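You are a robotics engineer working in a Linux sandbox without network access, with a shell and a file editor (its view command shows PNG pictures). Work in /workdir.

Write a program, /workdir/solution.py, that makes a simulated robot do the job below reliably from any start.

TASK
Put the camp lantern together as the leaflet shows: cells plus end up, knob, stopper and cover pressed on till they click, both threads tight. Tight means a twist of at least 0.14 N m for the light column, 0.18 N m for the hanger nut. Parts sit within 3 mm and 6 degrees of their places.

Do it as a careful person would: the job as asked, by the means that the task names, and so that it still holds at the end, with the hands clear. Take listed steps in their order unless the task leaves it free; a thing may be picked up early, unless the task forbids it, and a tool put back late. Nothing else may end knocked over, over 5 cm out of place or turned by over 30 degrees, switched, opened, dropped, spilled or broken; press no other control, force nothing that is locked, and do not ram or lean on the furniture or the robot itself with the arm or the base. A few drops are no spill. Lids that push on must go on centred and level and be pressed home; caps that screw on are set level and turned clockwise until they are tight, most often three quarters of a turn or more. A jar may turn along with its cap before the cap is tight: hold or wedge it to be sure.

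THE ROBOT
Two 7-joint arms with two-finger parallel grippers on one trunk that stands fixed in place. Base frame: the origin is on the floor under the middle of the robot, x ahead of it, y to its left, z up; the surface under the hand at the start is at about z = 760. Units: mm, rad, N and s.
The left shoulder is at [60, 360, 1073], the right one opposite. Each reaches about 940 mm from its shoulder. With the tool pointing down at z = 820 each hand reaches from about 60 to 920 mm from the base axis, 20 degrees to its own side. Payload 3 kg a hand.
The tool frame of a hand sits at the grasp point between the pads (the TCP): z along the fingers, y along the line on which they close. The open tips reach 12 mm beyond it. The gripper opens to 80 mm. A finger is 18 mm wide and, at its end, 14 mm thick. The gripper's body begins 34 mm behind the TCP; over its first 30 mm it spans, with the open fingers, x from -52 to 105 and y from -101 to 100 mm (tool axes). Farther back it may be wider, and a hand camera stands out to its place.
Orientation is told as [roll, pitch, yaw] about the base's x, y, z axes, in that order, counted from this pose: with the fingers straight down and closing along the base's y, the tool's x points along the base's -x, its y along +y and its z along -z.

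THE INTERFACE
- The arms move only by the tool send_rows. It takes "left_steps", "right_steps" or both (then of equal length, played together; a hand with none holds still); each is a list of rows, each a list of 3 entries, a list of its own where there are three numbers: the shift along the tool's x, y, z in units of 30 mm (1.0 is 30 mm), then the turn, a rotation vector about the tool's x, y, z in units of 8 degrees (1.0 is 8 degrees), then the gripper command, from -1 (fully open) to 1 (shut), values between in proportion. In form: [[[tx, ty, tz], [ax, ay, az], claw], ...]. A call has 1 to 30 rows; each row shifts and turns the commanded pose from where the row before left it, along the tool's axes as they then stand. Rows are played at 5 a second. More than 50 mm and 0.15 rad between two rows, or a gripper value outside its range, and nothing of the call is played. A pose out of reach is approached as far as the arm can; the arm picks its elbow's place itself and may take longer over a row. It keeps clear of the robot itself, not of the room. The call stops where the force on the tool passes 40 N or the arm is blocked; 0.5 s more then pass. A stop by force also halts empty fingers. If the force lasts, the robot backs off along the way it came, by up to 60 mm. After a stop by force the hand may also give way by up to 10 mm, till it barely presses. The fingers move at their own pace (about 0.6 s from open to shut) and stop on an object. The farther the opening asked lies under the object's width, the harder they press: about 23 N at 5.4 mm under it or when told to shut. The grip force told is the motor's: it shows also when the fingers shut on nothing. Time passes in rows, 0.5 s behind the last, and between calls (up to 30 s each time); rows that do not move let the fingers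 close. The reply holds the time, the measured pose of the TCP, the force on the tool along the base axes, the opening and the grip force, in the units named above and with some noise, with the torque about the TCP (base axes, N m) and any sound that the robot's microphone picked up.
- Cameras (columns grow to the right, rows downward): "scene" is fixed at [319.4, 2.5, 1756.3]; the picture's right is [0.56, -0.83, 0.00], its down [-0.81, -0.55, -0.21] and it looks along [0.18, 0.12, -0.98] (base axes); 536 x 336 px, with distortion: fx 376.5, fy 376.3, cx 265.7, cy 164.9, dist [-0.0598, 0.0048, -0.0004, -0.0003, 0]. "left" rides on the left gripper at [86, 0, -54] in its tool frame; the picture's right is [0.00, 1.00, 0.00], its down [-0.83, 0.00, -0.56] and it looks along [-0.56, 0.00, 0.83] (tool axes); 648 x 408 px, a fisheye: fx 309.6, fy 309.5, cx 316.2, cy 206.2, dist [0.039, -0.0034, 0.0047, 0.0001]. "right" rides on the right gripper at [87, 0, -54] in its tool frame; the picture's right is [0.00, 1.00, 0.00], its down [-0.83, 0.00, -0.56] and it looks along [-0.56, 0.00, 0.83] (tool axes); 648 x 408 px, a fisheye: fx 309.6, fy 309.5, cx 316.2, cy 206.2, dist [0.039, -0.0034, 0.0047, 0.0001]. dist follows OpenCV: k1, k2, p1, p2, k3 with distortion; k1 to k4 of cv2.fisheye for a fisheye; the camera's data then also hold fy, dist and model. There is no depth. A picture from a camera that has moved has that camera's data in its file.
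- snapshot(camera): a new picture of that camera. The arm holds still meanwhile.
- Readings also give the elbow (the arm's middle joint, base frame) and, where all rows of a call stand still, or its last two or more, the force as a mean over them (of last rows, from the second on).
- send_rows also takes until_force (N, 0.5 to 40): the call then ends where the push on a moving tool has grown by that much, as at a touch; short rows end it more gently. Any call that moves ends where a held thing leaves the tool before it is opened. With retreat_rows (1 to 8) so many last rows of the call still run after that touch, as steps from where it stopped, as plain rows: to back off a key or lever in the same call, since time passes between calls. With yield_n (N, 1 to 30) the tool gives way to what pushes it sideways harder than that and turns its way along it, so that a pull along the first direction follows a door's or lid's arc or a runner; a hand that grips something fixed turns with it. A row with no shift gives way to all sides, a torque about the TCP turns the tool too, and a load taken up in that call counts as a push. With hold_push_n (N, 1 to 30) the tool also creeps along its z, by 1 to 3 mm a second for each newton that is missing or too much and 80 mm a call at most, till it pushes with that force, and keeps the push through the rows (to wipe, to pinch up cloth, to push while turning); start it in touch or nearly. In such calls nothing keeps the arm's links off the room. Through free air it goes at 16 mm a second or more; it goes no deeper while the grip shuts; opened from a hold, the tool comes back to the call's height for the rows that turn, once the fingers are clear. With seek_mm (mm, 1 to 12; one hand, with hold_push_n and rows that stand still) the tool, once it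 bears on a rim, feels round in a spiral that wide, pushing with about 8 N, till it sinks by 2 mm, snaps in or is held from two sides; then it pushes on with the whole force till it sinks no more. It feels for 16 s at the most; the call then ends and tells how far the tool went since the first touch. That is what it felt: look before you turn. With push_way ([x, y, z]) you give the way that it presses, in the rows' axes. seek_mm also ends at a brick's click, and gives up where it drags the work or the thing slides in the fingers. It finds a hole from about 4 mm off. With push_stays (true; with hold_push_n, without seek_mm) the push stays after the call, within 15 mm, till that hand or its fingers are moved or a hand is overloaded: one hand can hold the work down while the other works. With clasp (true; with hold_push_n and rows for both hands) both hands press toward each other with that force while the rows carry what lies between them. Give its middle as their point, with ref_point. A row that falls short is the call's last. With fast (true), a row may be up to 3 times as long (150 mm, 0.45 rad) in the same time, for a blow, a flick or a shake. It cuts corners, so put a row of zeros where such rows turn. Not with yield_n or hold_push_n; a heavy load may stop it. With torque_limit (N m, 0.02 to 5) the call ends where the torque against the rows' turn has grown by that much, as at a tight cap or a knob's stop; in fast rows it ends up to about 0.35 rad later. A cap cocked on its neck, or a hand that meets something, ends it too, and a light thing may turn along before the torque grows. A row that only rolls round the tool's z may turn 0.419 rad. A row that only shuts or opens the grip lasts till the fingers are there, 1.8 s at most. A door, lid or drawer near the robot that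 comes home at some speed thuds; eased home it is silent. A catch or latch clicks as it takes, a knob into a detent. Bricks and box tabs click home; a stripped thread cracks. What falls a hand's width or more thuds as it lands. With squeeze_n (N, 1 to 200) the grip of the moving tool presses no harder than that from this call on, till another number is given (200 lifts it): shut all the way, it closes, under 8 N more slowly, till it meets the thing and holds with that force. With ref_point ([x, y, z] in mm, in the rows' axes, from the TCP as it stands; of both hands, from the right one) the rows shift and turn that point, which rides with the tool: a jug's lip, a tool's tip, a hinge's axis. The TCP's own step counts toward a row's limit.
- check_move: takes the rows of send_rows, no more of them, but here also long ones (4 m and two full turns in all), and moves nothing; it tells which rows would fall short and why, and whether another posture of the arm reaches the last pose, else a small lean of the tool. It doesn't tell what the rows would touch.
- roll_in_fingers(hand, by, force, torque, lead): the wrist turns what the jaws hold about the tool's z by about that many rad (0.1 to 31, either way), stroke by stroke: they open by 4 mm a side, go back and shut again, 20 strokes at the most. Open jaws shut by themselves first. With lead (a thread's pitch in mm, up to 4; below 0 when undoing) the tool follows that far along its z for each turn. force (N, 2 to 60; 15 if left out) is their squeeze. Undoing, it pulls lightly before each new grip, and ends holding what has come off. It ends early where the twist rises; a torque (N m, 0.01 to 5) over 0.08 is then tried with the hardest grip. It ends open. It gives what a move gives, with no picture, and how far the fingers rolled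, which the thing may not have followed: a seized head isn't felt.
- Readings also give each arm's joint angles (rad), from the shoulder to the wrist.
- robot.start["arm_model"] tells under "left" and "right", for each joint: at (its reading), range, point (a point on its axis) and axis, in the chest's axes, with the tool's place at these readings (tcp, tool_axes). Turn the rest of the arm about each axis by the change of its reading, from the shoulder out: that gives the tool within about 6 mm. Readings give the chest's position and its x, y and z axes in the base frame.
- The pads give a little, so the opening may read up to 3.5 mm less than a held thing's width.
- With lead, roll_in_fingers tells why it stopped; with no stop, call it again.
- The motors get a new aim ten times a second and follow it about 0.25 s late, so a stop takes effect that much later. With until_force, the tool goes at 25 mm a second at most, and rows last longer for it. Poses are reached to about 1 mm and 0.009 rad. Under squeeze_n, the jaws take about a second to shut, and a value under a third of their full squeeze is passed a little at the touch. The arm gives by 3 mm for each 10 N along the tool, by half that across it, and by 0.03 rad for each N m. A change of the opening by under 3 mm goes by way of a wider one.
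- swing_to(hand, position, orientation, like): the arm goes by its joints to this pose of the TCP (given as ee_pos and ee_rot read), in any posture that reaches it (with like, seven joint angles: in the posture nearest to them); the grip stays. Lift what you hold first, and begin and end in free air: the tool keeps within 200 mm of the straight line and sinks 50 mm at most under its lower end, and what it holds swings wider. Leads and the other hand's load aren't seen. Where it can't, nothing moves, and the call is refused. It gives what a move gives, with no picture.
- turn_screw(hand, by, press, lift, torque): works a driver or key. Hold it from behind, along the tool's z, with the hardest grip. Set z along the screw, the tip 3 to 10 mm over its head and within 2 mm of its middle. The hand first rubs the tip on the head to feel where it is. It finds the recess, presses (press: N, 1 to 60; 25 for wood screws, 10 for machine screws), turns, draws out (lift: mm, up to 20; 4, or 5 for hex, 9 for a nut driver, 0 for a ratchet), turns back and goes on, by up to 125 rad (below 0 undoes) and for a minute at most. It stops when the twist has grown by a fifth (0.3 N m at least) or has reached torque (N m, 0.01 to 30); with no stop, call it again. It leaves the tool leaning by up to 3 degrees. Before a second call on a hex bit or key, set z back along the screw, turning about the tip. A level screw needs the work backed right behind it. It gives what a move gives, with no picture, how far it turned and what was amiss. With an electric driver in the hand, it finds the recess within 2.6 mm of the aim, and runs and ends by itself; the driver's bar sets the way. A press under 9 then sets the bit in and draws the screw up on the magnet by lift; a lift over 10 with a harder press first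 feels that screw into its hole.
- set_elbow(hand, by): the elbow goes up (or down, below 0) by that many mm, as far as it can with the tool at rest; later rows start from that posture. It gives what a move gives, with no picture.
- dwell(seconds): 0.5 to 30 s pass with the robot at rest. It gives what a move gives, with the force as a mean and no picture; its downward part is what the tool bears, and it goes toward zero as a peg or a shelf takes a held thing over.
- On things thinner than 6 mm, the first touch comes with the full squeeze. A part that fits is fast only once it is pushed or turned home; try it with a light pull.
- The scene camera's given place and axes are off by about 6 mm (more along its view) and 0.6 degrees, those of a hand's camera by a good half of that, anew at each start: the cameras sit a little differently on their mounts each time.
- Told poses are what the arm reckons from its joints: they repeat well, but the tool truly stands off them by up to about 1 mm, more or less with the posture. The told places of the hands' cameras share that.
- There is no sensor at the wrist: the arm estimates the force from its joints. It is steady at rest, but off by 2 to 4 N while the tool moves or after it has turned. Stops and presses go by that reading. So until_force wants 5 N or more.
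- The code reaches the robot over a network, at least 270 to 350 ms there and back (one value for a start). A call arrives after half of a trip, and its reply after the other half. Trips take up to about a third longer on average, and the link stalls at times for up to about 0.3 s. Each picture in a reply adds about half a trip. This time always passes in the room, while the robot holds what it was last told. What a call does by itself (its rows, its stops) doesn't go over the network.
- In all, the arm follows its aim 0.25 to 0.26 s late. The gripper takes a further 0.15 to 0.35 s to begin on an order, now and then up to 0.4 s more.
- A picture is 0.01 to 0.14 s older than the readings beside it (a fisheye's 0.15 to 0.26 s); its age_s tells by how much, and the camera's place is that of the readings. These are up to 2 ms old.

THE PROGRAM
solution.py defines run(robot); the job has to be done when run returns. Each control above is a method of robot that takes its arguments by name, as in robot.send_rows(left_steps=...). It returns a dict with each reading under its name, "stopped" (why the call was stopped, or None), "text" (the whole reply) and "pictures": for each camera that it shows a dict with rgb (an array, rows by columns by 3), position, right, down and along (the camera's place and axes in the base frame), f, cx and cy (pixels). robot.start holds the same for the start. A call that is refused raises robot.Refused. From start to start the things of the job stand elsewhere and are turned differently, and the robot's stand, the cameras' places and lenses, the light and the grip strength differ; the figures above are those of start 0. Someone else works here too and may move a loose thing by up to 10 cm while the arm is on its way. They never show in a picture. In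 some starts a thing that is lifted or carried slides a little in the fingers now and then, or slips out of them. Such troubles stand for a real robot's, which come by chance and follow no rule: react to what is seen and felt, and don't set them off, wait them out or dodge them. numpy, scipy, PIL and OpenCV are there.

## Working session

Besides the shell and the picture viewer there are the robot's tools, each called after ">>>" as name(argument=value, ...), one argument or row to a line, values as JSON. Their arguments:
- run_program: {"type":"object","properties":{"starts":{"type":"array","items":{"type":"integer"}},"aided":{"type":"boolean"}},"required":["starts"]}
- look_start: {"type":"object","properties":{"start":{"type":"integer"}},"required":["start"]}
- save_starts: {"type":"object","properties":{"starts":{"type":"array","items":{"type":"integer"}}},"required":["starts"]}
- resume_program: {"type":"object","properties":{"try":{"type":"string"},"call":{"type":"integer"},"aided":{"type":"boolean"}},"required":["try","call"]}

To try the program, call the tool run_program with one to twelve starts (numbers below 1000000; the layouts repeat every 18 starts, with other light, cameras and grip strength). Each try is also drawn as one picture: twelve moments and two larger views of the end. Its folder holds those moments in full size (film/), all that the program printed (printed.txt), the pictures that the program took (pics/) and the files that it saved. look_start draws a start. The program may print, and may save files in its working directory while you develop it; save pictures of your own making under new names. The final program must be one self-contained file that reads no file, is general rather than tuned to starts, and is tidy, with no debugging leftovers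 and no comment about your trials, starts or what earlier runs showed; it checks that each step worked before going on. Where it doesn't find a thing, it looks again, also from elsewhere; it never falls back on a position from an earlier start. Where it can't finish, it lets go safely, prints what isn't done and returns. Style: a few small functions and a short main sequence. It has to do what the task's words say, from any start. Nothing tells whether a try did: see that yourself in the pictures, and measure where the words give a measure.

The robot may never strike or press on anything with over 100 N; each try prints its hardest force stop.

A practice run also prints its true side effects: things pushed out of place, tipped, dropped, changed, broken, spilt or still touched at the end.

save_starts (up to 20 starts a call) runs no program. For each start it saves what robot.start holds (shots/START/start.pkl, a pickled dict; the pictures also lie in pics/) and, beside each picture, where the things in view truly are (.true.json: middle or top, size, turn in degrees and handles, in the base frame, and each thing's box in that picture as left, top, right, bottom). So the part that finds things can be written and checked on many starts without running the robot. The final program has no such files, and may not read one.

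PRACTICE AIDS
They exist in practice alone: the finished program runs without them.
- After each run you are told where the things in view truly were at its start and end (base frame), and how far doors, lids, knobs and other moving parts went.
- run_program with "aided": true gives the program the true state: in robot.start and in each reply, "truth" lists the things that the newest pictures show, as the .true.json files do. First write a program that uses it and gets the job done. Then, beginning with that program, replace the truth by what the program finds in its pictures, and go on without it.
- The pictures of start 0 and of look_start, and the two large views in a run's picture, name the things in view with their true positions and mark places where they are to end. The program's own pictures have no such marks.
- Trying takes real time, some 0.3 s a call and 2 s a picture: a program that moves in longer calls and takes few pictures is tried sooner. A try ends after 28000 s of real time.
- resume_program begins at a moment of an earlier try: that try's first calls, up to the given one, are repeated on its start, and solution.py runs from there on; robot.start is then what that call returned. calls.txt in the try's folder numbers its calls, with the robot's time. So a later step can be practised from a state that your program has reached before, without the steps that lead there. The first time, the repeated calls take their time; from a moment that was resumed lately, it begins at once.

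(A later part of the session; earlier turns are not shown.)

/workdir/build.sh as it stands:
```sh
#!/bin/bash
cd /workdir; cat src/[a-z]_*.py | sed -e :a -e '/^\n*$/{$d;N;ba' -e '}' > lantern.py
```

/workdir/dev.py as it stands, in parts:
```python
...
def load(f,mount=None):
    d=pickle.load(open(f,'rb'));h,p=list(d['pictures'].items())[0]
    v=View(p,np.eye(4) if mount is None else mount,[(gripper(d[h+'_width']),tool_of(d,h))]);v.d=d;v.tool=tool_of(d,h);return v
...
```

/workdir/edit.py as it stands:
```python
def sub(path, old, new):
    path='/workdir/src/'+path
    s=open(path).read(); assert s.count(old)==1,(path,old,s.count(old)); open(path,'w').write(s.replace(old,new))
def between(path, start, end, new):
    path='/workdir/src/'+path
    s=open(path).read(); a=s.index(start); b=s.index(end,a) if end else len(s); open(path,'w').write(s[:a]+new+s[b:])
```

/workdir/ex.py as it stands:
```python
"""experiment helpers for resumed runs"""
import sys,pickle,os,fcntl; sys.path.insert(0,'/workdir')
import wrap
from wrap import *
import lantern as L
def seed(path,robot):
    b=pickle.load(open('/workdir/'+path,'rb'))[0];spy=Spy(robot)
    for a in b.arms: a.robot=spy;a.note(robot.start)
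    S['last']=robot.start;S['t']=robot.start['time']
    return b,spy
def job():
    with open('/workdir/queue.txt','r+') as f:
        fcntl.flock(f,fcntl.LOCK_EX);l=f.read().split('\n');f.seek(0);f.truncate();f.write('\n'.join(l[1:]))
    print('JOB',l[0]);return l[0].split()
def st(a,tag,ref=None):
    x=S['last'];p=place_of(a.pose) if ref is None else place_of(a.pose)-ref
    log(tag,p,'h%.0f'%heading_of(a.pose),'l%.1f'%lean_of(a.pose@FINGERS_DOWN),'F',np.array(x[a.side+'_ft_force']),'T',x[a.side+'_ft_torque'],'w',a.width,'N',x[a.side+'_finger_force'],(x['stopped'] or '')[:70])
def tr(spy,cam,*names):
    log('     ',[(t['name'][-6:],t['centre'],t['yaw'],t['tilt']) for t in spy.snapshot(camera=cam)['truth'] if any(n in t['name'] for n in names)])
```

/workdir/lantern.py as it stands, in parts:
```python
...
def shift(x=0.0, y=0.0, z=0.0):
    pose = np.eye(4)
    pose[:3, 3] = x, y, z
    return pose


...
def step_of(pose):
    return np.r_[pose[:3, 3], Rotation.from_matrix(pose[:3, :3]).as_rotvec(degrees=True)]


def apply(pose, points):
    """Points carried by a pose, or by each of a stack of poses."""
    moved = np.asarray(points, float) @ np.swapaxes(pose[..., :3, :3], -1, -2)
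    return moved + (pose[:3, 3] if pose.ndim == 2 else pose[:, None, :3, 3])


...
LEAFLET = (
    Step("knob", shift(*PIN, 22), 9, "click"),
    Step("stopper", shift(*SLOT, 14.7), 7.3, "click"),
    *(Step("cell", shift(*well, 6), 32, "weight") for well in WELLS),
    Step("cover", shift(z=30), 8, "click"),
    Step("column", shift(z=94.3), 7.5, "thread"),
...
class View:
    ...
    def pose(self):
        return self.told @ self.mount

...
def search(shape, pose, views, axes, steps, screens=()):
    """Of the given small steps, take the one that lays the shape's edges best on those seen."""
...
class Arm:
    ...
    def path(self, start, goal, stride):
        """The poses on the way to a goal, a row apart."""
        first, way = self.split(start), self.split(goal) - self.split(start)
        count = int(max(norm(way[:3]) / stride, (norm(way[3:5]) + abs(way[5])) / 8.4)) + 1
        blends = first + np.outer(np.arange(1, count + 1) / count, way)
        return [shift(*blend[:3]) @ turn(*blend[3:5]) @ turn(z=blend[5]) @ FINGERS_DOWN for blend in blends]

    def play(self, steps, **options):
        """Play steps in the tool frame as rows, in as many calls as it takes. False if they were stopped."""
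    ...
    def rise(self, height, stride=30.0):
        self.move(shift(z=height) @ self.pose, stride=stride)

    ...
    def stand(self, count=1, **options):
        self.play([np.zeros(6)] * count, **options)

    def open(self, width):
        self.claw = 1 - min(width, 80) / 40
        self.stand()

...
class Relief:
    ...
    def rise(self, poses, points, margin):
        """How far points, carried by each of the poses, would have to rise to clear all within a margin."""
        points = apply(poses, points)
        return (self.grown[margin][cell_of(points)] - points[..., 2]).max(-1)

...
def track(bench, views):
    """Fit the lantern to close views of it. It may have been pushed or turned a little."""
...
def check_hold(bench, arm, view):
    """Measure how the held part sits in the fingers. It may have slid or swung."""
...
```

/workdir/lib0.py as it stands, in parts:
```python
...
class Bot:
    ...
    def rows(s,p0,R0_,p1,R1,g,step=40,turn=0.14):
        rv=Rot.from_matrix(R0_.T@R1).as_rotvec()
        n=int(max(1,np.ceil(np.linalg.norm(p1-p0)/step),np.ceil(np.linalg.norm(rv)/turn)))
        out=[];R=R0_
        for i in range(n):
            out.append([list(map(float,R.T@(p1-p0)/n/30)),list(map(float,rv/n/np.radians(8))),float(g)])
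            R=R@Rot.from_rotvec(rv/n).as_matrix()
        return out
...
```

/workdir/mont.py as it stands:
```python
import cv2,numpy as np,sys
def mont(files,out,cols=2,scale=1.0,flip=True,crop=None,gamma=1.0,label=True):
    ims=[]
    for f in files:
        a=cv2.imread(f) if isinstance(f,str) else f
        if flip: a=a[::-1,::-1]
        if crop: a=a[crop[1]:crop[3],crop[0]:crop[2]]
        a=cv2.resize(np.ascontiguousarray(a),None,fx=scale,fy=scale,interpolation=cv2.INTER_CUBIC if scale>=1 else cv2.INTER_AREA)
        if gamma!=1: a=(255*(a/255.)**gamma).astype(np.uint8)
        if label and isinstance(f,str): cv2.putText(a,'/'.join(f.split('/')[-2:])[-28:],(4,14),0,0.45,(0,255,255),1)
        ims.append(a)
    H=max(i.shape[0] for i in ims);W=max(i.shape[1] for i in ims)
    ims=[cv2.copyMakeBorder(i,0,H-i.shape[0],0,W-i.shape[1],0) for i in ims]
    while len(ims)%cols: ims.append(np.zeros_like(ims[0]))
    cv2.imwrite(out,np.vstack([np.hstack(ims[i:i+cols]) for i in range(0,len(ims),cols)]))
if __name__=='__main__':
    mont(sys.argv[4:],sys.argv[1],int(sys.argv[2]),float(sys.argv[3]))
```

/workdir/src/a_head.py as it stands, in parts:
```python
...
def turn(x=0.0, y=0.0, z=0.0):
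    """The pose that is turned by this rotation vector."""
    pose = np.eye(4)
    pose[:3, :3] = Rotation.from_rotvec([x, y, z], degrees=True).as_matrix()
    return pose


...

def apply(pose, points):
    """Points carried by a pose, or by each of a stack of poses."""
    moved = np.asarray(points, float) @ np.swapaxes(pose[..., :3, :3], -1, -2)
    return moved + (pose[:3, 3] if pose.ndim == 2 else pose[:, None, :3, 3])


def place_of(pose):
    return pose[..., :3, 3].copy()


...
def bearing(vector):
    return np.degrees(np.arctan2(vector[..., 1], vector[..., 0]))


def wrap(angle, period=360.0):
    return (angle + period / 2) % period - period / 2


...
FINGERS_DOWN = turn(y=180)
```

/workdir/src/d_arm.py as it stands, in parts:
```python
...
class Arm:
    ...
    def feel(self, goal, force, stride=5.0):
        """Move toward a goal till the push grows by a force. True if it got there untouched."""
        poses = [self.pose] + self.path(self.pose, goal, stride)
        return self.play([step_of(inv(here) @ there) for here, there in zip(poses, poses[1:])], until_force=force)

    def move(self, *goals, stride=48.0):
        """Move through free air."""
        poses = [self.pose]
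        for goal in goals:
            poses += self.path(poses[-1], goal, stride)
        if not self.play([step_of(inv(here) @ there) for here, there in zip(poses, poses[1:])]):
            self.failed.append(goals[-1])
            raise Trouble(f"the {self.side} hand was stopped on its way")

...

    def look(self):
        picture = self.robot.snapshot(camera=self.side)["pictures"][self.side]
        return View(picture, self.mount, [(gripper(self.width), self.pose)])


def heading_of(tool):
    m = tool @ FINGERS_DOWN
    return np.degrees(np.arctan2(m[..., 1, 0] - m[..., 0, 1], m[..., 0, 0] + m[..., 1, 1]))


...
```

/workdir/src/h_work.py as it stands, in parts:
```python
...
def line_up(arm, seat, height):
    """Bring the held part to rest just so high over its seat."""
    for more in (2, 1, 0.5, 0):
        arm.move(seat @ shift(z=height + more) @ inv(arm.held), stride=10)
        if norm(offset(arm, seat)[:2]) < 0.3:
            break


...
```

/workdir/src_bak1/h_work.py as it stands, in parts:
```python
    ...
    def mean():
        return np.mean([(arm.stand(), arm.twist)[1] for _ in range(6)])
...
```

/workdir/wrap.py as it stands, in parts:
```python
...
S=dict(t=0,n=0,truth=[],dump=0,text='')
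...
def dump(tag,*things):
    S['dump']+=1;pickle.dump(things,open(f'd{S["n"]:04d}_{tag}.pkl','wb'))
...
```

View /workdir/v/a.png

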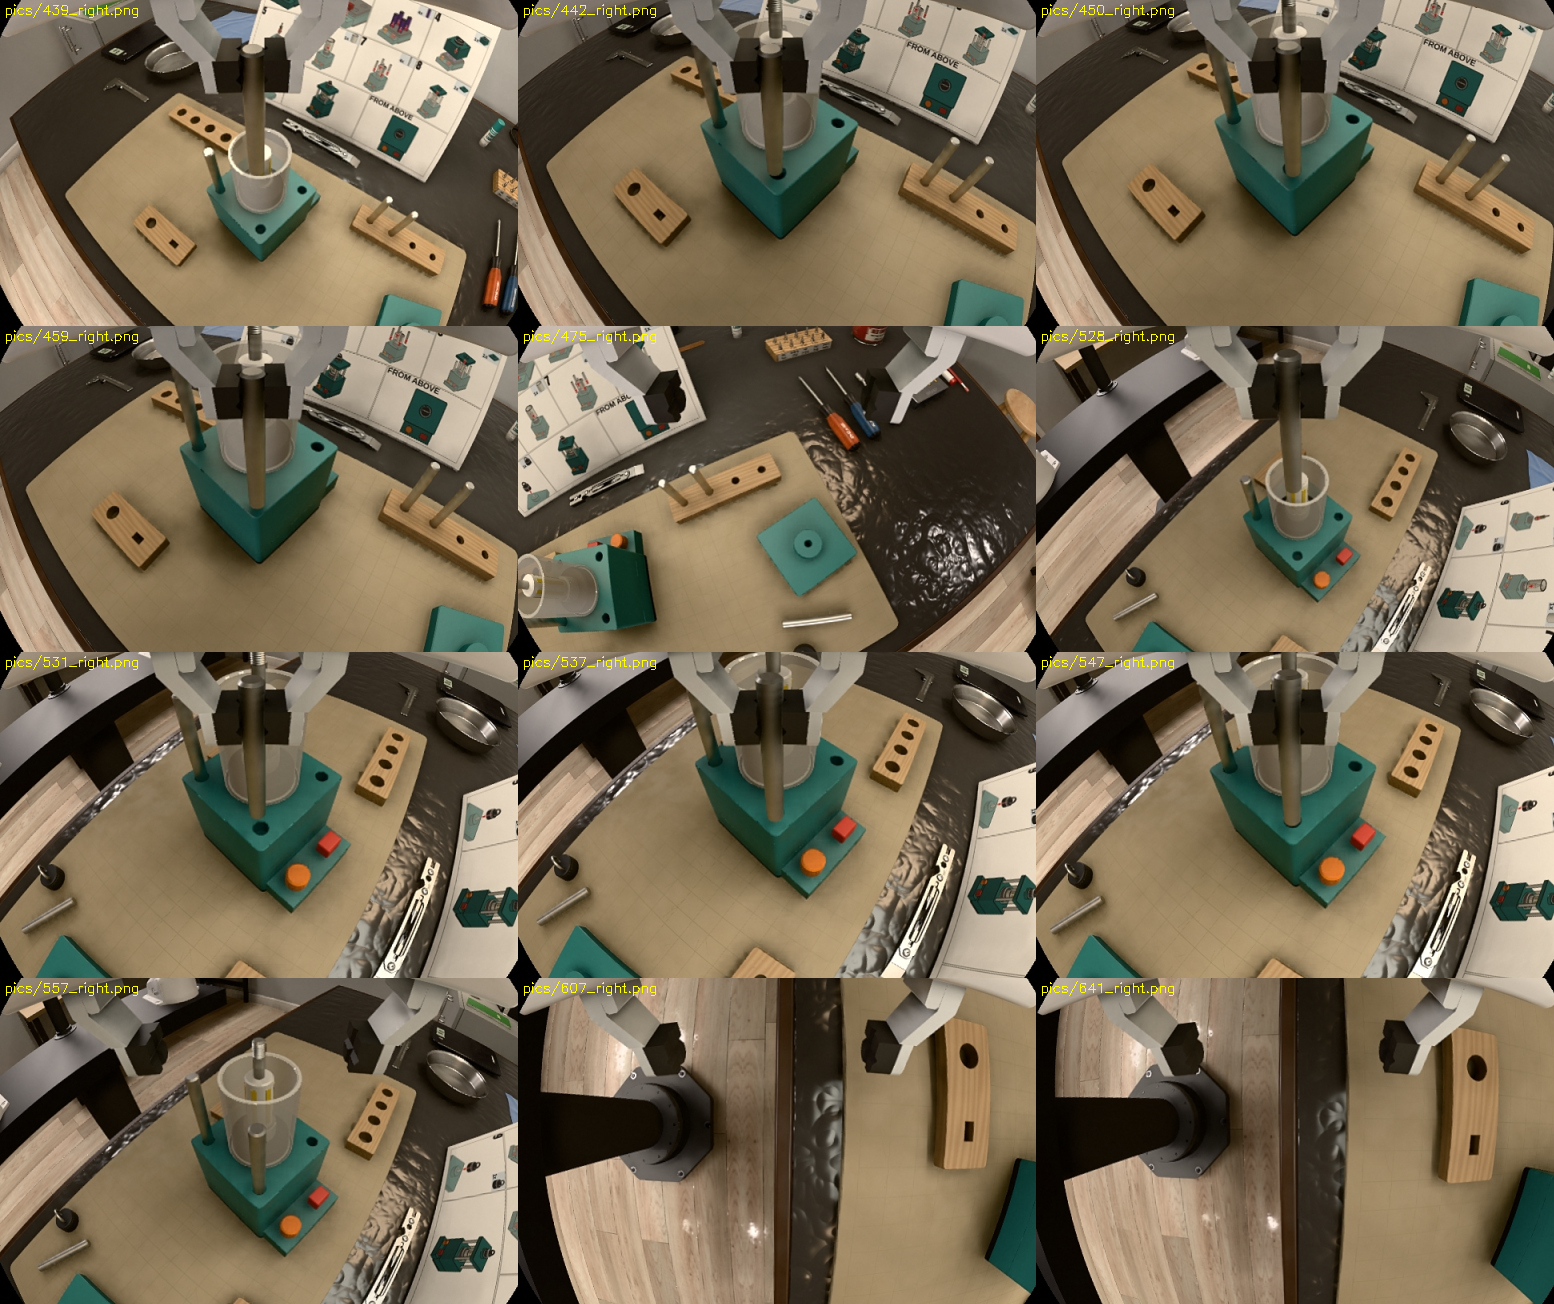

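```bash
cd /workdir && python - <<'EOF'
import re,glob
for f in ['035_start38','035_start39','035_start53','030_start1','030_start12','030_start13','030_start17']:
    print('#####',f);cur=None;out=[]
    for l in open(f'runs/{f}/printed.txt'):
        if 'mount' in l: print('  ',l.strip()[:90])
        m=re.search(r'=== step (\d+) (\w+): (\w+).*?(left|right) tilt (\d+)',l)
        if m: cur=dict(n=m[3],arm=m[4][0]+m[5],f=[],z=[],h=[]);out.append(cur)
        if not cur: continue
        m=re.search(r'track \[\s*(\S+)\s+(\S+)\s+([\d.]+)',l)
        if m and not cur['f']: cur['z'].append(m[3])
        m=re.search(r'tip moved (\[.*?\])',l)
        if m and not cur['f']: cur['h'].append(re.sub(' +',' ',m[1]))
        m=re.search(r'feel ([58]) (\w+) short \[\s*\S+\s+\S+\s+([-\d.]+)',l)
        if m: cur['f'].append(m[2][0]+m[3])
    for c in out:
        if c['f']: print('  ',c['n'],c['arm'],'z',*c['z'],*c['h'],'|',*c['f'][:9],len(c['f']))
EOF
```

```text
##### 035_start38
   [26 70s] mount [-2.91, -0.37, -0.51, -0.18, 0.18, -0.12] support 0.86 8
   [35 95s] mount [2.07, 0.01, 5.53, -0.01, 0.06, -0.04] support 0.89 8
   knob r20 z 767.3 767.6 [ 0.2 -0.1 0.2] [-0.4 0.1 -1.1] | T7.2 T6.4 T6.5 T6.6 T6.2 T7. f0.5 7
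   globe r0 z [0.6 0.4 0.1] | T3.9 1
   stopper r20 z 767. 767.5 [-0.1 0. -0.5] [-0.1 0. -0.5] | f1.4 1
   cell r0 z 767.5 767.6 [-0.2 0.4 -0.8] [ 0.2 0. -0.6] | f0.6 1
   cell l0 z 766.6 766.4 [-0.6 0.3 -0.1] [ 0.4 -0. -0.1] | f0.6 1
   cell l20 z 766.1 766.4 [ 0.5 -0.2 0.2] [-0.5 -0.4 -0.4] | T0.6 1
   cell l10 z 766. 766. [-0.6 0. -0. ] [ 0.3 0.2 -0.1] | T0.9 1
   cover l10 z 766.5 766.2 [-0.2 0.6 -0.3] [ 0.1 0. -0.2] | f1.4 1
   column l0 z 766.7 766.6 [-0.3 -0.3 0.4] [-0. -0.2 -0.8] | f-0.1 1
   globe r0 z 766.7 767.3 [ 0.3 0.1 -0.1] [-0.1 -0.3 0.6] | T-0.1 1
   rod r0 z 767.7 767.6 [ 1.5 -0.5 0.1] [-1.2 0.4 -0.1] | T11.5 T11.4 T11.3 T11.5 T11.4 T10.7 T11.7 T11.6 T11. 12
   rod r0 z 766.9 767.5 [ 1. 0.7 -0.6] [-1.5 -0.5 -0.4] | T12.7 T12. f0.2 3
   rod r0 z 767.2 767.3 [-0.2 -0.1 -0.5] [-0.1 0.3 -0. ] | T12.5 f0.8 2
   rod r10 z 767.7 767.6 [-0.2 -0.8 -0.2] [-0. 0.3 -0.1] | T12. T11. T12.4 T11.7 T11.4 T11.9 T12. T11.3 f-0.1 9
   roof r0 z 767.2 767. [-0.4 -0.3 -1.1] [-0.1 -0.5 0.3] | T28.1 T15.5 T1.7 3
   nut r0 z 767.1 767.3 [ 1.1 -0.2 -1.9] [ 0.1 -0.1 0.2] | T4. T0. 2
##### 035_start39
   [26 70s] mount [-1.36, -0.84, -1.07, -0.28, -0.13, 0.09] support 0.85 8
   [35 94s] mount [0.28, -0.71, 3.11, -0.54, -0.12, 0.14] support 0.90 8
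   knob l0 z 765.6 765.5 [-0.1 0.7 -0.1] [-0.1 -0. -0.2] | T6.3 T7.1 T7.1 T7.1 T6.7 T7.1 T7.6 T7.4 T7. 16
   stopper l0 z 765.5 765.5 [-2.2 0.1 1.9] [-0. 0.1 -0.3] | f-0. 1
   cell l0 z 764.5 764.7 [-0. 0.2 1.5] [ 0.2 -0.1 -0.3] | T32. T1.4 2
   cell l0 z 765.1 765.2 [-0.3 -0.3 0.4] [0. 0.3 0.2] | T1.2 1
   cell l0 z 765. 764.9 [0.6 0.7 1.4] [-0.2 -0.2 -0.3] | T0.8 1
   cell l90 z [ 0.7 0. -0.9] | T3.4 1
   cell l48 z [-0.6 0.1 1.1] | T2.9 1
   cell l0 z 764.9 765. [0. 0.1 0.2] [ 0.2 -0.1 0.4] | T1.1 1
   cover l0 z 765.6 765.7 [-0.5 0.6 -0.2] [ 0.3 -0.2 0.4] | f0.8 1
   column l0 z 765.4 765.3 [0.8 0.3 0.6] [-1. -0.2 0.5] | f-0.6 1
   globe l0 z 765.5 765.9 [-1.1 0.4 -1.6] [ 0.2 -0. 1.3] | f0.4 1
   rod l0 z 765.4 765.5 [-1.1 0.6 0.7] [ 0.1 -0.1 -0.1] | T12.9 T12. T12.3 T13. T13. T12.7 T1. 7
   rod l0 z 765.2 765.4 [-0.2 0.1 0.6] [-1.1 0.5 -0.1] | f1.2 1
   rod r0 z 766.8 767.1 [-0.7 0.3 -0.1] [-0.3 0. 0.1] | T12.5 T11.3 f0.8 3
   rod r0 z 766.8 766.9 [-1. 0.1 -0.4] [-0.1 0.1 -0.2] | T12.8 T12.1 T13.2 T12.1 T12.9 T13.1 T13.4 T13.3 T13.4 19
   rod l0 z 765.2 765.2 [-1. -0.4 0.6] [ 0.3 -0.8 0.2] | T12.4 T13.2 T12.3 T13.3 T12.1 T12.1 T12.9 T12.7 T1.3 9
   roof l0 z 765.3 765.2 [0.2 0.8 0.5] [-0.6 0.2 0.5] | T14.6 f0.7 2
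   nut l0 z 765. 765. [0.1 0.4 2. ] [ 0.2 -0.1 -0.4] | f0.3 1
##### 035_start53
   [26 72s] mount [1.34, 3.63, 4.82, -0.31, 0.19, -0.21] support 0.88 8
   [35 96s] mount [5.38, 0.92, -4.86, 0.0, 0.08, -0.19] support 0.92 8
   knob l0 z 765.9 765.8 [-0.1 -0.3 -0.7] [-0.1 -0.1 0.3] | T7.4 T0.1 2
   globe l0 z [-0.7 -0.2 0. ] | T3.6 1
   stopper l0 z 765.8 765.9 [-0.1 -0. -0.3] [-2.1 -0.1 1. ] | T5.5 T5.5 T5.5 T5.4 T5.5 T3.6 T3.6 T3.7 T3.5 23
   stopper r0 z 767.3 767.5 [-1.2 -0. -1.1] [ 0. -0. -0.6] | f1.3 1
   cell l0 z 765.7 765.7 [-0.2 -0.7 0.5] [-0.5 0. -0.2] | T0.9 1
   cell l0 z 765.9 766. [-0.1 -0.4 0.3] [-0.4 -0. -0.3] | T1. 1
   cell l0 z 765.7 765.7 [-0.4 0.1 -0.1] [-0.5 -0.2 0.1] | T1.4 1
   cell l0 z 765.7 765.7 [ 0. -0.4 1.2] [-0.2 -0.3 -0.5] | T0.8 1
   cover l0 z 765.6 765.7 [-0.3 -0.6 0.8] [ 0.1 0.2 -1.4] | f1.3 1
   column l0 z 765.8 765.8 [-1. -0.9 -0.1] [-0.2 -0.4 -0.1] | T0.1 1
   globe l0 z 766.5 766.7 [-0.4 -0.1 -0.1] [ 0.1 0. -0.4] | f0.2 1
   rod l0 z 765.9 766. [-1.3 0.1 0.1] [-0.2 -0.4 -0.1] | T13.1 f1.7 2
   rod l10 z 765.7 765.9 [-1.7 -0.2 0.5] [ 0. -0.2 0.1] | T13. T0.9 2
   rod r0 z 767.2 767.2 [-0.7 0.4 -0.6] [-0.1 0.3 0.2] | T12.7 T12.4 T12.4 T12.7 T12.6 T12.6 T12.4 T12.6 T12.7 19
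   rod l0 z 765.3 765.6 [-1.4 0.1 0.6] [ 0.2 0.4 -0.1] | T1.2 1
   rod r0 z 767. 767.5 [-0.1 0.2 -0.5] [-1. -0.2 -0.2] | T0.9 1
   roof r0 z 767. 767.1 [ 1.2 0.1 -0.8] [-0.7 -0.1 0.1] | T2. 1
   nut r0 z 767.1 767.4 [ 2.8 0.3 -2.9] [-0.2 0.1 -0.8] | T1.8 1
##### 030_start1
   [26 68s] mount [0.34, -1.25, -0.26, -0.25, 0.17, 0.08] support 0.86 8
   [35 93s] mount [2.04, -1.04, -0.51, -0.0, 0.05, 0.4] support 0.92 8
   knob l0 z 766.7 766.7 [ 1.4 -0.2 -0.2] [-3.1 -0.1 1. ] | T6.6 T6.4 T6.4 f0.7 4
   stopper l0 z 767.3 767.3 [-1.5 0. -1. ] [-0.1 -0. -0. ] | f0.7 1
   cell l0 z 766.9 767. [-0.8 0.5 -0.3] [0. 0.1 0. ] | T0.8 1
   cell l0 z 767. 766.9 [-2. 0.1 0.5] [ 0.4 -0.3 -0.3] | f0.3 1
   cell l0 z 766.6 766.6 [-0.6 0.2 -0.1] [-0. -0.1 -0. ] | T1.2 1
   cell l0 z 766.4 766.5 [-0.6 -0.5 -0.2] [0.6 0. 0.5] | f0.6 1
   cover l0 z 766.4 766.6 [-1. 0.2 0.2] [ 0.4 -0.2 -0.5] | f1.4 1
   column l0 z 767.4 767.3 [-0.8 -0.4 -0.4] [0.1 0. 0. ] | f1. 1
   globe l0 z 770.1 771.1 [-0.9 0.1 0.4] [0.1 0.1 0.2] | f0.6 1
   rod l0 z 770.9 771.2 [-1.1 -0.4 -0.1] [-0.1 -0. -0.3] | f0.6 1
   rod r0 z 770.2 770.2 [-0. 0.5 -0.1] [-0.4 0.1 -0.3] | T12.6 T0.6 2
   rod r0 z 769.7 770.4 [-0.5 0.7 -0.2] [-0.1 0.4 0.1] | T12.2 T13.2 T13.2 T2.5 4
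   rod r20 z 768.9 769.9 [-0.4 0. 0.1] [ 2.7 -0.3 -1. ] | T13.3 T18.2 T18.1 T17.8 T17.9 T17.7 T17.7 T17.3 T17.3 13
##### 030_start12
   [26 68s] mount [-1.04, -0.64, 3.26, 0.11, 0.08, -0.1] support 0.88 8
   [35 93s] mount [0.11, 0.95, 0.62, 0.1, 0.35, 0.11] support 0.91 8
   knob r0 z 766.6 766.5 [ 0.5 -0.1 -1.3] [-0.1 0.1 -0.3] | f0.7 1
   stopper r10 z 766.5 766.6 [-0.9 -0. -0.1] [-0.6 -0.1 -0.2] | f0.6 1
   cell l10 z 765.5 765.6 [-0.1 -0. 0.9] [-0. -0.1 -0.3] | f0.8 1
   cell l0 z 766. 766. [-0.7 -0.1 0.1] [-0.3 -0.1 0. ] | T1. 1
   cell l0 z 765.6 765.9 [-0.5 -0.2 0.2] [-0.4 0.2 -0.4] | T31.8 T0.5 2
   cell l10 z 766.4 765.9 [-0.5 0.1 4.1] [ 0.3 -0.2 -0.8] | f-0.1 1
   cover l0 z 766.1 766.1 [ 0.1 -0.2 -0. ] [ 0.3 -0.2 0.2] | f0.8 1
   column r0 z 766.7 766.7 [-0.2 -0.4 -0.4] [-0.3 -0.2 -0.3] | f0.9 1
   globe r0 z 766.8 766.7 [-1.3 0.3 0.1] [ 0.5 -0. -0.3] | f1. 1
   rod r10 z 766. 766.8 [ 0.7 -0.6 -0.5] [-1.1 -0. -0.3] | T13. T13.4 f1.4 3
   rod r0 z 765.7 766.2 [-0.9 -0.5 0.1] [ 0.3 -0.2 0.1] | T2. 1
   rod r0 z 765.8 765.5 [-0.5 -0.3 0. ] [ 0.5 -0.8 0. ] | T1.4 1
   rod r0 z 766.2 766.7 [-0.6 0. 0. ] [-0.4 -0.5 -0.3] | T11.5 T12. T12.1 T11.1 T12.2 T12.2 T12.1 T11.5 T12.2 13
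   rod r20 z 766.2 766.4 [-0.2 -0.2 0.7] [-0.3 -0. 0.2] | T12.9 T12.6 T12.8 f0.7 4
   roof r0 z 766.3 765.8 [ 0.2 -0.4 6.4] [0.2 0.2 0.2] | T1.4 1
   nut r0 z 766.7 766.8 [ 0.2 0.3 -1.3] [ 0.5 0.1 -0.3] | f-0.2 1
##### 030_start13
   [26 67s] mount [-3.64, 0.84, -0.58, 0.08, 0.12, 0.23] support 0.89 8
   [35 91s] mount [-0.2, 0.94, -3.37, -0.12, 0.19, -0.1] support 0.91 8
   knob l0 z 766.2 766.3 [-0.5 0.1 -0.2] [-0.3 0.2 -0.5] | f-0. 1
   stopper l0 z 766.5 766.5 [-0.2 -0. 0.2] [-0.1 0. 0. ] | T-0.1 1
   cell l0 z 766.1 766. [-0.5 -1.1 0.5] [-0.5 0.5 0. ] | T0.9 1
   cell l0 z 766.2 766.1 [-0.8 -0. -0.1] [-0.1 0.1 0.3] | T1.2 1
   cell l0 z 766.5 766.7 [-0.2 -0. -0.1] [-0.2 0.1 -0.1] | f0.4 1
   cell l0 z 766. 766.1 [-1.3 -0.5 -0.2] [ 0.3 0. -0.4] | f1.6 1
   cover l0 z 766.2 766.3 [-0.7 -0.2 0.1] [ 0.5 0.4 -0.3] | T1.2 1
   column l0 z 766.7 766.8 [-0.5 -1.4 0. ] [-0.4 0.4 -0.7] | f-0.2 1
   globe l0 z 766.1 766.3 [0.8 0.6 0.6] [-0.4 0.4 -0.4] | f1. 1
   rod r0 z 766.3 767.3 [-0.2 -0.6 -0.1] [-0.4 0.2 -0. ] | T11.8 T11.8 T11.9 T-0.3 4
   rod l0 z 765.2 765.6 [-0.9 0.6 -0.2] [ 0.6 -0.4 -0.1] | f1.5 1
   rod r0 z 765.4 766.3 [-1.1 -0.1 -0.3] [ 4.5 0.2 -2.1] | T15. T13.5 T13.3 T13.2 T13.5 T13.5 T13.2 T13.3 T13.4 13
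   rod l10 z 766.4 766.5 [-1.2 0. 0.1] [ 0.4 -0.2 -0.3] | T11.5 T1. 2
##### 030_start17
   [26 71s] mount [-0.86, -2.69, 2.77, -0.1, 0.49, -0.13] support 0.89 8
   [35 96s] mount [4.3, 1.43, -12.17, -0.2, -0.06, 0.07] support 0.90 8
   knob l0 z 766.5 766.2 [-3.9 -0.2 1. ] [ 0.3 -0.1 0. ] | T5.7 T5.8 T6.3 T6.1 T5.6 T5.7 T6.1 T6. T6. 12
   globe l0 z [-0.3 0.1 0.2] | T2.8 1
   stopper l0 z 766.2 766.1 [-1.2 -0.1 -0.3] [-0.1 0. -0.1] | T6.2 T5.8 T6. f1. 4
   cell l0 z 765.5 765.6 [ 0.9 -0.6 0.6] [-0.2 0.6 -0.1] | T1.1 1
   cell l0 z 765.8 765.9 [-0.4 -0. -0.1] [ 0.2 -0.2 0.2] | T0.7 1
   cell l0 z 765.7 765.8 [-0.6 -0.5 -0.3] [-0.1 0.4 -0.2] | T1.4 1
   cell l0 z 765.9 766. [-0.2 0.5 0.4] [-0. 0.1 -0. ] | f0.5 1
   cover l0 z 765.5 765.4 [-0.4 -0.6 0.3] [-0. 0.3 -0.5] | f1.5 1
   column l0 z 766.2 766.1 [ 0.3 -0.9 0.3] [-0.1 0.6 -0.1] | f0.8 1
   globe l0 z 764.7 765.6 [-1.6 0.2 -0.1] [ 0.7 -0.1 -0.3] | f1.6 1
   rod l10 z 765. 766. [-1.6 -0.1 -0. ] [-1.1 0. -0.2] | T12.6 T12.5 T0.8 3
   rod l10 z 765.6 766.3 [-2. -0. -0.1] [-0.2 -0.1 -0.4] | T13.2 T0.7 2
   rod r0 z 766.3 766.8 [-0.5 0.3 -0.1] [-0.8 -0.5 -0. ] | T13.3 T13.2 T13.4 T13.2 T13.2 T13.5 T13.4 T13.3 T13.4 13
   rod r0 z 766.9 767.6 [-1.3 0.7 0.1] [-0.2 -0.3 -0.5] | T11.2 T10.9 T11.6 T11.8 T12. T12.3 T11.3 T12.1 T11.3 13
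   rod r20 z 767.3 767.9 [-2.3 -0.2 0.6] [ 0.6 -0.6 -0.1] | T12.7 T11. T12.3 f0.4 4
```

```bash
cd /workdir && cat t10.py dev.py | head -90; cat > t11.py <<'EOF'
import glob,pickle,sys
from wrap import *
np.set_printoptions(precision=2)
for run in sys.argv[1:]:
    R={}
    for f in sorted(glob.glob(f'runs/{run}/d*_hold_*.pkl')):
        b,a,v=pickle.load(open(f,'rb'))
        R.setdefault(a.side,[]).append(inv(a.pose)@v.told)
    for s,r in R.items():
        d=np.array([step_of(x@inv(r[0])) for x in r]);t=np.array([apply(x@inv(r[0]),(0,0,79)) for x in r])
        print(run,s,len(r),'std',d.std(0),'tip std',t.std(0),'max',abs(t-t.mean(0)).max(0))
EOF
python t11.py 035_start38 035_start39 035_start53
```

```text
from dev import *
import wrap,glob
ims=[]
for f in sys.argv[1:]:
    b,a,v=pickle.load(open(f,'rb'))
    L.check_hold(b,a,v);L.track(b,[v])
    P=a.pose@a.held
    c=v.project(place_of(P)[None])[0]
    v.screens=v.screens[:-1]
    ims.append(overlay(v,[(a.part.shape,P),(b.lantern.shape,b.lantern.pose)],zoom=9,size=56,centre=c))
    ims.append(overlay(v,[(a.part.shape,P),(b.lantern.shape,b.lantern.pose)],zoom=1.4,size=360,centre=c))
mont(ims,'v/a.png',4)
import pickle,sys
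from lantern import *
import lantern as L
from mont import mont
np.set_printoptions(suppress=True,precision=2,linewidth=200)
def tool_of(d,h):
    T=shift(*d[h+'_ee_pos']);T[:3,:3]=Rotation.from_euler('xyz',d[h+'_ee_rot']).as_matrix()@FINGERS_DOWN[:3,:3];return T
def load(f,mount=None):
    d=pickle.load(open(f,'rb'));h,p=list(d['pictures'].items())[0]
    v=View(p,np.eye(4) if mount is None else mount,[(gripper(d[h+'_width']),tool_of(d,h))]);v.d=d;v.tool=tool_of(d,h);return v
def overlay(v,items,zoom=3,size=200,gamma=.75,centre=None):
    ms=[mark_edges(v,s,T,2) for s,T in items]
    c=np.vstack([m.pixels for m in ms]) if centre is None else np.array([centre])
    c=(c.min(0)+c.max(0))/2 if len(c) else v.centre
    o=c-size/2
    im=cv2.warpAffine(v.rgb,np.array([[zoom,0,-o[0]*zoom],[0,zoom,-o[1]*zoom]],float),(int(size*zoom),int(size*zoom)),flags=cv2.INTER_CUBIC)
    im=np.ascontiguousarray((255*(im.clip(0,255)/255)**gamma).astype(np.uint8)[...,::-1])
    for m in ms:
        if not len(m.points): continue
        off,w=nearest_edges(m,2)
        for p,a,b in zip(m.pixels,off,w):
            cv2.circle(im,tuple(np.rint((p-o)*zoom).astype(int)),1,(0,255,0) if abs(a)<.7 and b>.4 else (0,0,255),-1)
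    return im
def pp(T): return f'{np.round(T[:3,3],1)} yaw {bearing(T[:2,0]):.1f} lean {lean_of(T):.1f}'
def tune(name,shape,pose,views,dims):
    """dims: list of (label, fn(shape,delta)->shape); prints best delta"""
    out=[]
    for lab,fn in dims:
        ds=np.arange(-3,3.01,.25);sc=[]
        for d in ds:
            s=0
            for v in views:
                m=mark_edges(v,fn(shape,d),pose,1)
                if len(m.points):
                    g=m.strength[:,len(m.offsets)//2];s+=(g/(g+25)).sum()/len(g)
            sc.append(s)
        sc=np.array(sc);out.append('%s %+.2f (%.3f)'%(lab,ds[sc.argmax()],(sc.max()-np.median(sc))/len(views)))
    print('  ',name,'; '.join(out))
def ed(*mods):
    def fn(shape,d):
        S=[list(shape.solids),list(shape.rims)]
        for grp,i,fields in mods:
            s=S[grp][i];S[grp][i]=s._replace(**{f:getattr(s,f)+d for f in fields.split()})
        return Shape(tuple(S[0]),tuple(S[1]))
    return fn
from scipy.spatial import cKDTree
def fitdims(make,p0,sets,free_mount=False,prior=2.0,iters=6):
    """sets: list of [pose, views, spread]; make(**p)->Shape"""
    p=dict(p0);keys=list(p)
    for it in range(iters):
        S=make(**p);rows=[];n=len(keys)+6*len(sets);reach=3 if it<2 else 2
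        for k,(T,vs,sp) in enumerate(sets):
            for v in vs:
                m=mark_edges(v,S,T,reach)
                if not len(m.points): continue
                J=np.zeros((len(m.points),n));J[:,len(keys)+6*k:len(keys)+6*k+6]=drift(m,T,T);eye=apply(inv(T),place_of(v.pose))
                for j,key in enumerate(keys):
                    q=dict(p);q[key]+=.05;P,W=edges(make(**q),eye);d,i=cKDTree(np.c_[P,abs(W)*3]).query(np.c_[m.points,abs(edges(S,eye)[1][cKDTree(edges(S,eye)[0]).query(m.points)[1]])*3])
                    J[:,j]=np.where(d<.12,((v.project(apply(T,P[i]))-m.pixels)*m.normals).sum(1)/.05,0)
                rows.append((J,*nearest_edges(m,reach)))
        J=np.vstack([r[0] for r in rows]);o=np.hstack([r[1] for r in rows]);w=np.hstack([r[2] for r in rows])
        K=np.diag(1/np.square([prior]*len(keys)+[x for s in sets for x in s[2]]));st=np.zeros(n)
        away=np.r_[[p[k]-p0[k] for k in keys],np.zeros(n-len(keys))]
        for _ in range(6):
            t=.5*w/(1+((o-J@st)/.5)**2);A=J.T*t@J+K;st=np.linalg.solve(A,J.T*t@o-K@away)
        for j,key in enumerate(keys): p[key]+=st[j]
        for k,s in enumerate(sets): s[0]=s[0]@nudge(st[len(keys)+6*k:][:6])
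    sd=np.sqrt(np.diag(np.linalg.inv(A)))
    print('  ',' '.join(f'{k}={p[k]:.2f}({sd[j]:.1f})' for j,k in enumerate(keys)),'| med res %.2f'%np.median(abs(o-J@st)[w>.5]),[pp(s[0]) for s in sets][:2])
    return make(**p)
def loadv(f):
    rgb,told,focal,centre,lens,mount,pose,width=pickle.load(open(f,'rb'))[:8]
    v=View.__new__(View);v.rgb=rgb.astype(np.float32);v.told=told;v.focal=focal;v.centre=centre;v.lens=lens;v.mount=mount;v.screens=[(gripper(width),pose)];v.tool=pose;return v
def bgr(v): return np.ascontiguousarray(v.rgb.astype(np.uint8)[...,::-1])
import glob
def shots(s):
    sh,things=pickle.load(open(glob.glob(f'runs/02[89]_start{s}/shots.pkl')[0],'rb'));mounts={'left':np.eye(4),'right':np.eye(4)};vs=[]
    for tag,side,p,pose,w in sh:
035_start38 right 32 std [0.36 0.31 0.26 0.03 0.05 0.05] tip std [0.37 0.32 0.26] max [0.68 0.7  0.67]
035_start38 left 10 std [0.25 0.19 0.17 0.06 0.13 0.03] tip std [0.21 0.22 0.18] max [0.37 0.43 0.33]
035_start39 left 39 std [0.42 0.32 0.28 0.1  0.09 0.1 ] tip std [0.48 0.41 0.28] max [0.95 1.3  0.75]
035_start39 right 11 std [0.24 0.17 0.13 0.07 0.07 0.1 ] tip std [0.23 0.14 0.13] max [0.51 0.25 0.19]
035_start53 left 34 std [0.34 0.26 0.28 0.04 0.04 0.04] tip std [0.34 0.27 0.28] max [0.74 0.73 1.1 ]
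035_start53 right 16 std [0.31 0.32 0.24 0.03 0.02 0.05] tip std [0.3  0.34 0.24] max [0.77 0.57 0.6 ]
```

```bash
cd /workdir && cat > solution.py <<'EOF'
import sys; sys.path.insert(0,'/workdir')
from ex import *
np.set_printoptions(suppress=True,precision=2,linewidth=200)
def run(robot):
    b,spy=seed('runs/035_start53/d0591_hold_rod.pkl',robot)
    a=b.arms[1];a.claw=1
    a.rise(25);a.stand(5)
    P0=a.pose.copy();tip=lambda P:apply(P,(0,0,79))-apply(P0,(0,0,79))
    cmd=P0.copy()
    def go(d,n=1,waits=4):
        nonlocal cmd
        g=shift(*d)@cmd;a.play([step_of(inv(cmd)@g)/n]*n);cmd=g
        o=[f'{S["t"]:.1f} {tip(a.pose)-tip(cmd)}']
        for _ in range(waits):
            a.stand();o.append(f'{tip(a.pose)-tip(cmd)}')
        print(d,n,*o,f'{S["t"]:.1f}')
    go((0,0,0),waits=6)
    go((0,0,-10),2);go((0,0,10),2);go((5,0,0));go((-5,0,0));go((0,5,0));go((0,-5,0))
    for k in range(4): go((0.4,0,0),waits=2)
    for k in range(4): go((0,0.4,0),waits=2)
    for k in range(4): go((0,0,-1),waits=2)
    for k in range(3): go((-0.4,0,0),waits=2)
    for k in range(3): go((0,-0.4,0),waits=2)
    for k in range(2): go((0,0,3),waits=2);go((0,0,-3),waits=2)
EOF
```

```text
(no output)
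```

>>> resume_program(
  try="035_start53",
  call=595,
)

```text
start 53: the program ran to its end; ended at 1192 s after 105 calls; force stops 0; side effects: lantern rod is still touched; picture: runs/048_start53/film.png
truly, at the start (base frame, mm): lantern base middle [664.0, 61.0, 785.0], turned -67.0 degrees; purple cell middle [667.0, 330.0, 799.0], turned 90.0 degrees; purple cell middle [692.0, 259.0, 799.0], turned -90.0 degrees; purple cell middle [692.0, 221.0, 799.0], turned -90.0 degrees; purple cell middle [692.0, 183.0, 799.0], turned -90.0 degrees; frosted globe middle [451.0, -29.0, 803.0], turned 115.0 degrees; guard rod middle [692.0, -83.0, 808.0], turned -90.0 degrees; guard rod middle [692.0, -121.0, 808.0], turned -90.0 degrees; guard rod middle [692.0, -159.0, 808.0], turned -90.0 degrees; guard rod middle [692.0, -197.0, 808.0], turned -90.0 degrees; lantern roof middle [587.0, -175.0, 778.0], turned -90.0 degrees; dimmer knob middle [445.0, -138.0, 774.0], turned -170.0 degrees; port stopper middle [441.0, 44.0, 776.0], turned 132.0 degrees; battery cover middle [494.0, 352.0, 802.0], turned 142.0 degrees; light column middle [514.0, 43.0, 813.0], turned -33.0 degrees; hanger nut middle [512.0, -257.0, 783.0], turned -40.0 degrees
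truly, at the end (base frame, mm): lantern base middle [661.0, 68.0, 785.0], turned -77.0 degrees; purple cell middle [702.0, 55.0, 805.0], turned -58.0 degrees; purple cell middle [652.0, 87.0, 805.0], turned -152.0 degrees; purple cell middle [661.0, 46.0, 805.0], turned 116.0 degrees; purple cell middle [692.0, 97.0, 805.0], turned -77.0 degrees; frosted globe middle [676.0, 71.0, 891.0], turned 127.0 degrees; guard rod middle [716.0, 46.0, 885.0], turned 177.0 degrees; guard rod middle [702.0, 111.0, 885.0], turned -138.0 degrees; guard rod middle [692.0, -159.0, 808.0], turned -90.0 degrees; guard rod middle [637.0, 97.0, 920.0], turned 148.0 degrees; lantern roof middle [587.0, -175.0, 778.0], turned -90.0 degrees; dimmer knob middle [610.0, 79.0, 796.0], turned 158.0 degrees; port stopper middle [620.0, 36.0, 792.0], turned 102.0 degrees; battery cover middle [676.0, 71.0, 832.0], turned 103.0 degrees; light column middle [676.0, 71.0, 907.0], turned 175.0 degrees; hanger nut middle [512.0, -257.0, 783.0], turned -40.0 degrees
(0, 0, 0) 1 1082.2 [0. 0. 0.] [0. 0. 0.] [0.  0.1 0. ] [0. 0. 0.] [0. 0. 0.] [0. 0. 0.] [0. 0. 0.] 1088.7
(0, 0, -10) 2 1089.9 [-0.1  0.1 -0.9] [-0.2  0.  -0.3] [-0.2  0.  -0.4] [-0.2  0.  -0.4] [-0.2  0.  -0.4] 1094.2
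(0, 0, 10) 2 1095.5 [-0.1  0.   0.2] [-0.2 -0.1 -0.3] [-0.2 -0.1 -0.2] [-0.2 -0.1 -0.2] [-0.2 -0.1 -0.2] 1099.8
(5, 0, 0) 1 1100.9 [-0.3  0.7  0.1] [-0.3  0.6  0. ] [-0.3  0.6  0. ] [-0.3  0.6  0. ] [-0.3  0.6  0. ] 1105.3
(-5, 0, 0) 1 1106.4 [ 0.2 -0.1 -0.3] [ 0.2 -0.2 -0.4] [ 0.2 -0.2 -0.4] [ 0.2 -0.2 -0.3] [ 0.2 -0.2 -0.3] 1110.6
(0, 5, 0) 1 1111.7 [ 0.   0.1 -0.6] [-0.4  0.2  0.2] [-0.4  0.2  0.2] [-0.4  0.2  0.2] [-0.4  0.2  0.2] 1116.0
(0, -5, 0) 1 1117.1 [0.2 0.2 0.3] [ 0.   0.4 -0.2] [ 0.   0.4 -0.1] [ 0.   0.4 -0.2] [ 0.   0.4 -0.1] 1121.4
(0.4, 0, 0) 1 1122.5 [-0.4  0.4 -0.1] [-0.4  0.4 -0.1] [-0.4  0.4 -0.1] 1124.6
(0.4, 0, 0) 1 1125.7 [-0.2 -0.3 -0.3] [-0.3 -0.2 -0.3] [-0.3 -0.2 -0.3] 1127.8
(0.4, 0, 0) 1 1128.8 [-0.7 -0.2 -0.3] [-0.7 -0.2 -0.3] [-0.7 -0.2 -0.3] 1130.9
(0.4, 0, 0) 1 1132.0 [-0.2  0.4 -0.5] [-0.1  0.4 -0.2] [-0.2  0.4 -0.3] 1134.1
(0, 0.4, 0) 1 1135.2 [-0.2  0.  -0.2] [-0.2  0.  -0.2] [-0.2  0.  -0.2] 1137.3
(0, 0.4, 0) 1 1138.4 [-0.2 -0.4 -0.2] [-0.2 -0.4 -0.2] [-0.2 -0.4 -0.2] 1140.5
(0, 0.4, 0) 1 1141.6 [-0.7 -0.2 -0.5] [-0.7 -0.2 -0.5] [-0.6 -0.2 -0.5] 1143.8
(0, 0.4, 0) 1 1144.9 [-0.28 -0.43 -0.9 ] [-0.3 -0.1 -0.4] [-0.3 -0.1 -0.4] 1147.0
(0, 0, -1) 1 1148.0 [-0.3 -0.2 -0.4] [-0.3 -0.1 -0.2] [-0.3 -0.2 -0.2] 1150.1
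(0, 0, -1) 1 1151.2 [-0.2 -0.2 -0.6] [-0.2 -0.1 -0.5] [-0.2 -0.2 -0.5] 1153.4
(0, 0, -1) 1 1154.5 [-0.4 -0.3 -0.6] [-0.4 -0.3 -0.5] [-0.4 -0.3 -0.5] 1156.7
(0, 0, -1) 1 1157.8 [-0.4 -0.3  0.5] [-0.4 -0.3  0.5] [-0.4 -0.3  0.5] 1159.9
(-0.4, 0, 0) 1 1160.9 [ 0.  -0.3  0.5] [ 0.  -0.3  0.5] [ 0.  -0.3  0.5] 1163.0
(-0.4, 0, 0) 1 1164.1 [-0.2  0.8 -0.7] [-0.1  0.7 -0.5] [-0.1  0.7 -0.6] 1166.3
(-0.4, 0, 0) 1 1167.4 [-0.4 -0.2 -0.2] [-0.4 -0.1 -0.2] [-0.4 -0.1 -0.2] 1169.5
(0, -0.4, 0) 1 1170.6 [-0.4  0.3 -0.2] [-0.4  0.3 -0.2] [-0.4  0.3 -0.2] 1172.7
(0, -0.4, 0) 1 1173.8 [ 0.4 -0.  -0.1] [ 0.3  0.1 -0.1] [ 0.3  0.1 -0.1] 1175.9
(0, -0.4, 0) 1 1177.0 [ 0.3  0.5 -0.1] [ 0.3  0.5 -0.1] [ 0.3  0.5 -0.1] 1179.2
(0, 0, 3) 1 1180.2 [0.1 0.3 0.2] [ 0.1  0.2 -0.2] [ 0.1  0.2 -0.1] 1182.3
(0, 0, -3) 1 1183.3 [ 0.1  0.3 -0.3] [ 0.2  0.3 -0.1] [ 0.2  0.3 -0.1] 1185.5
(0, 0, 3) 1 1186.5 [0.3 0.5 0.6] [0.3 0.4 0.2] [0.3 0.5 0.2] 1188.7
(0, 0, -3) 1 1189.8 [0.2 0.3 0. ] [0.2 0.4 0.2] [0.2 0.3 0.1] 1191.9
```

```bash
cd /workdir && python - <<'EOF'
from edit import *
sub('d_arm.py','''    def look(self):
''','''    def look(self):
        self.stand()
''')
sub('d_arm.py','''    def move(self, *goals, stride=48.0):
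        """Move through free air."""''','''    def move(self, *goals, stride=48.0, settle=0):
        """Move through free air, and stand for some rows."""''')
sub('d_arm.py','''        if not self.play([step_of(inv(here) @ there) for here, there in zip(poses, poses[1:])]):''','''        if not self.play([step_of(inv(here) @ there) for here, there in zip(poses, poses[1:] + poses[-1:] * settle)]):''')
sub('h_work.py','''inv(arm.held), stride=10)
        if norm''','''inv(arm.held), stride=10, settle=3)
        if norm''')
EOF
python - <<'EOF'
from edit import *
sub('d_arm.py','''        if not self.play([step_of(inv(here) @ there) for here, there in zip(poses, poses[1:] + poses[-1:] * settle)]):''','''        if not self.play(steps_along(poses + poses[-1:] * settle)):''')
sub('d_arm.py','''        poses = [self.pose] + self.path(self.pose, goal, stride)
        return self.play([step_of(inv(here) @ there) for here, there in zip(poses, poses[1:])], until_force=force)''','''        return self.play(steps_along([self.pose] + self.path(self.pose, goal, stride)), until_force=force)''')
sub('a_head.py','''def apply(''','''def steps_along(poses):
    return [step_of(inv(here) @ there) for here, there in zip(poses, poses[1:])]


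def apply(''')
EOF
./build.sh; cat > solution.py <<'EOF'
import sys; sys.path.insert(0,'/workdir')
from ex import *
np.set_printoptions(suppress=True,precision=2,linewidth=200)
def run(robot):
    b,spy=seed('runs/035_start53/d0591_hold_rod.pkl',robot)
    a=b.arms[1];a.claw=1;wrap.log=lambda *a:None
    step=LEAFLET[b.done];rng=np.random.default_rng(1);rec=[]
    a.rise(4)
    for k in range(26):
        v=a.look();L.check_hold(b,a,v);L.track(b,[v]);seat=b.lantern.pose@step.seat
        seat=shift(*place_of(seat))@turn(z=heading_of(a.pose))@FINGERS_DOWN@turn(y=180)
        R=inv(seat)@a.pose@a.held;seat=seat@turn(z=bearing(R[:2,0]))
        E=lambda:(turn(z=-heading_of(a.pose))[:3,:3]@place_of(a.pose@a.held-seat))
        d=rng.uniform(-1.1,1.1,2)*(k>0) if k else np.array([0,2.5])
        L.line_up(a,shift(*d)@seat,13.2);e0=E();p0=a.pose.copy()
        free=a.feel(shift(z=-4.5)@a.pose,5,stride=3)
        e1=E();a.move(shift(z=-0.7)@a.pose,settle=3);e2=E()
        rec.append((v,a.held.copy(),b.lantern.pose.copy(),p0,a.pose.copy(),a.mount.copy()))
        print(k,'L',place_of(b.lantern.pose),'tip',place_of(a.held),'from',e0,'land',e1,'pressed',e2,'%.1f'%a.push,'HIT' if e2[2]<10 else '')
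        if k==0:
            a.mount[:]=a.mount@shift(z=(12-e2[2])/0.83);print('mount',step_of(a.mount))
        a.rise(18-e2[2],stride=6)
    pickle.dump((b,rec),open('pecks.pkl','wb'))
EOF
```

```text
(no output)
```

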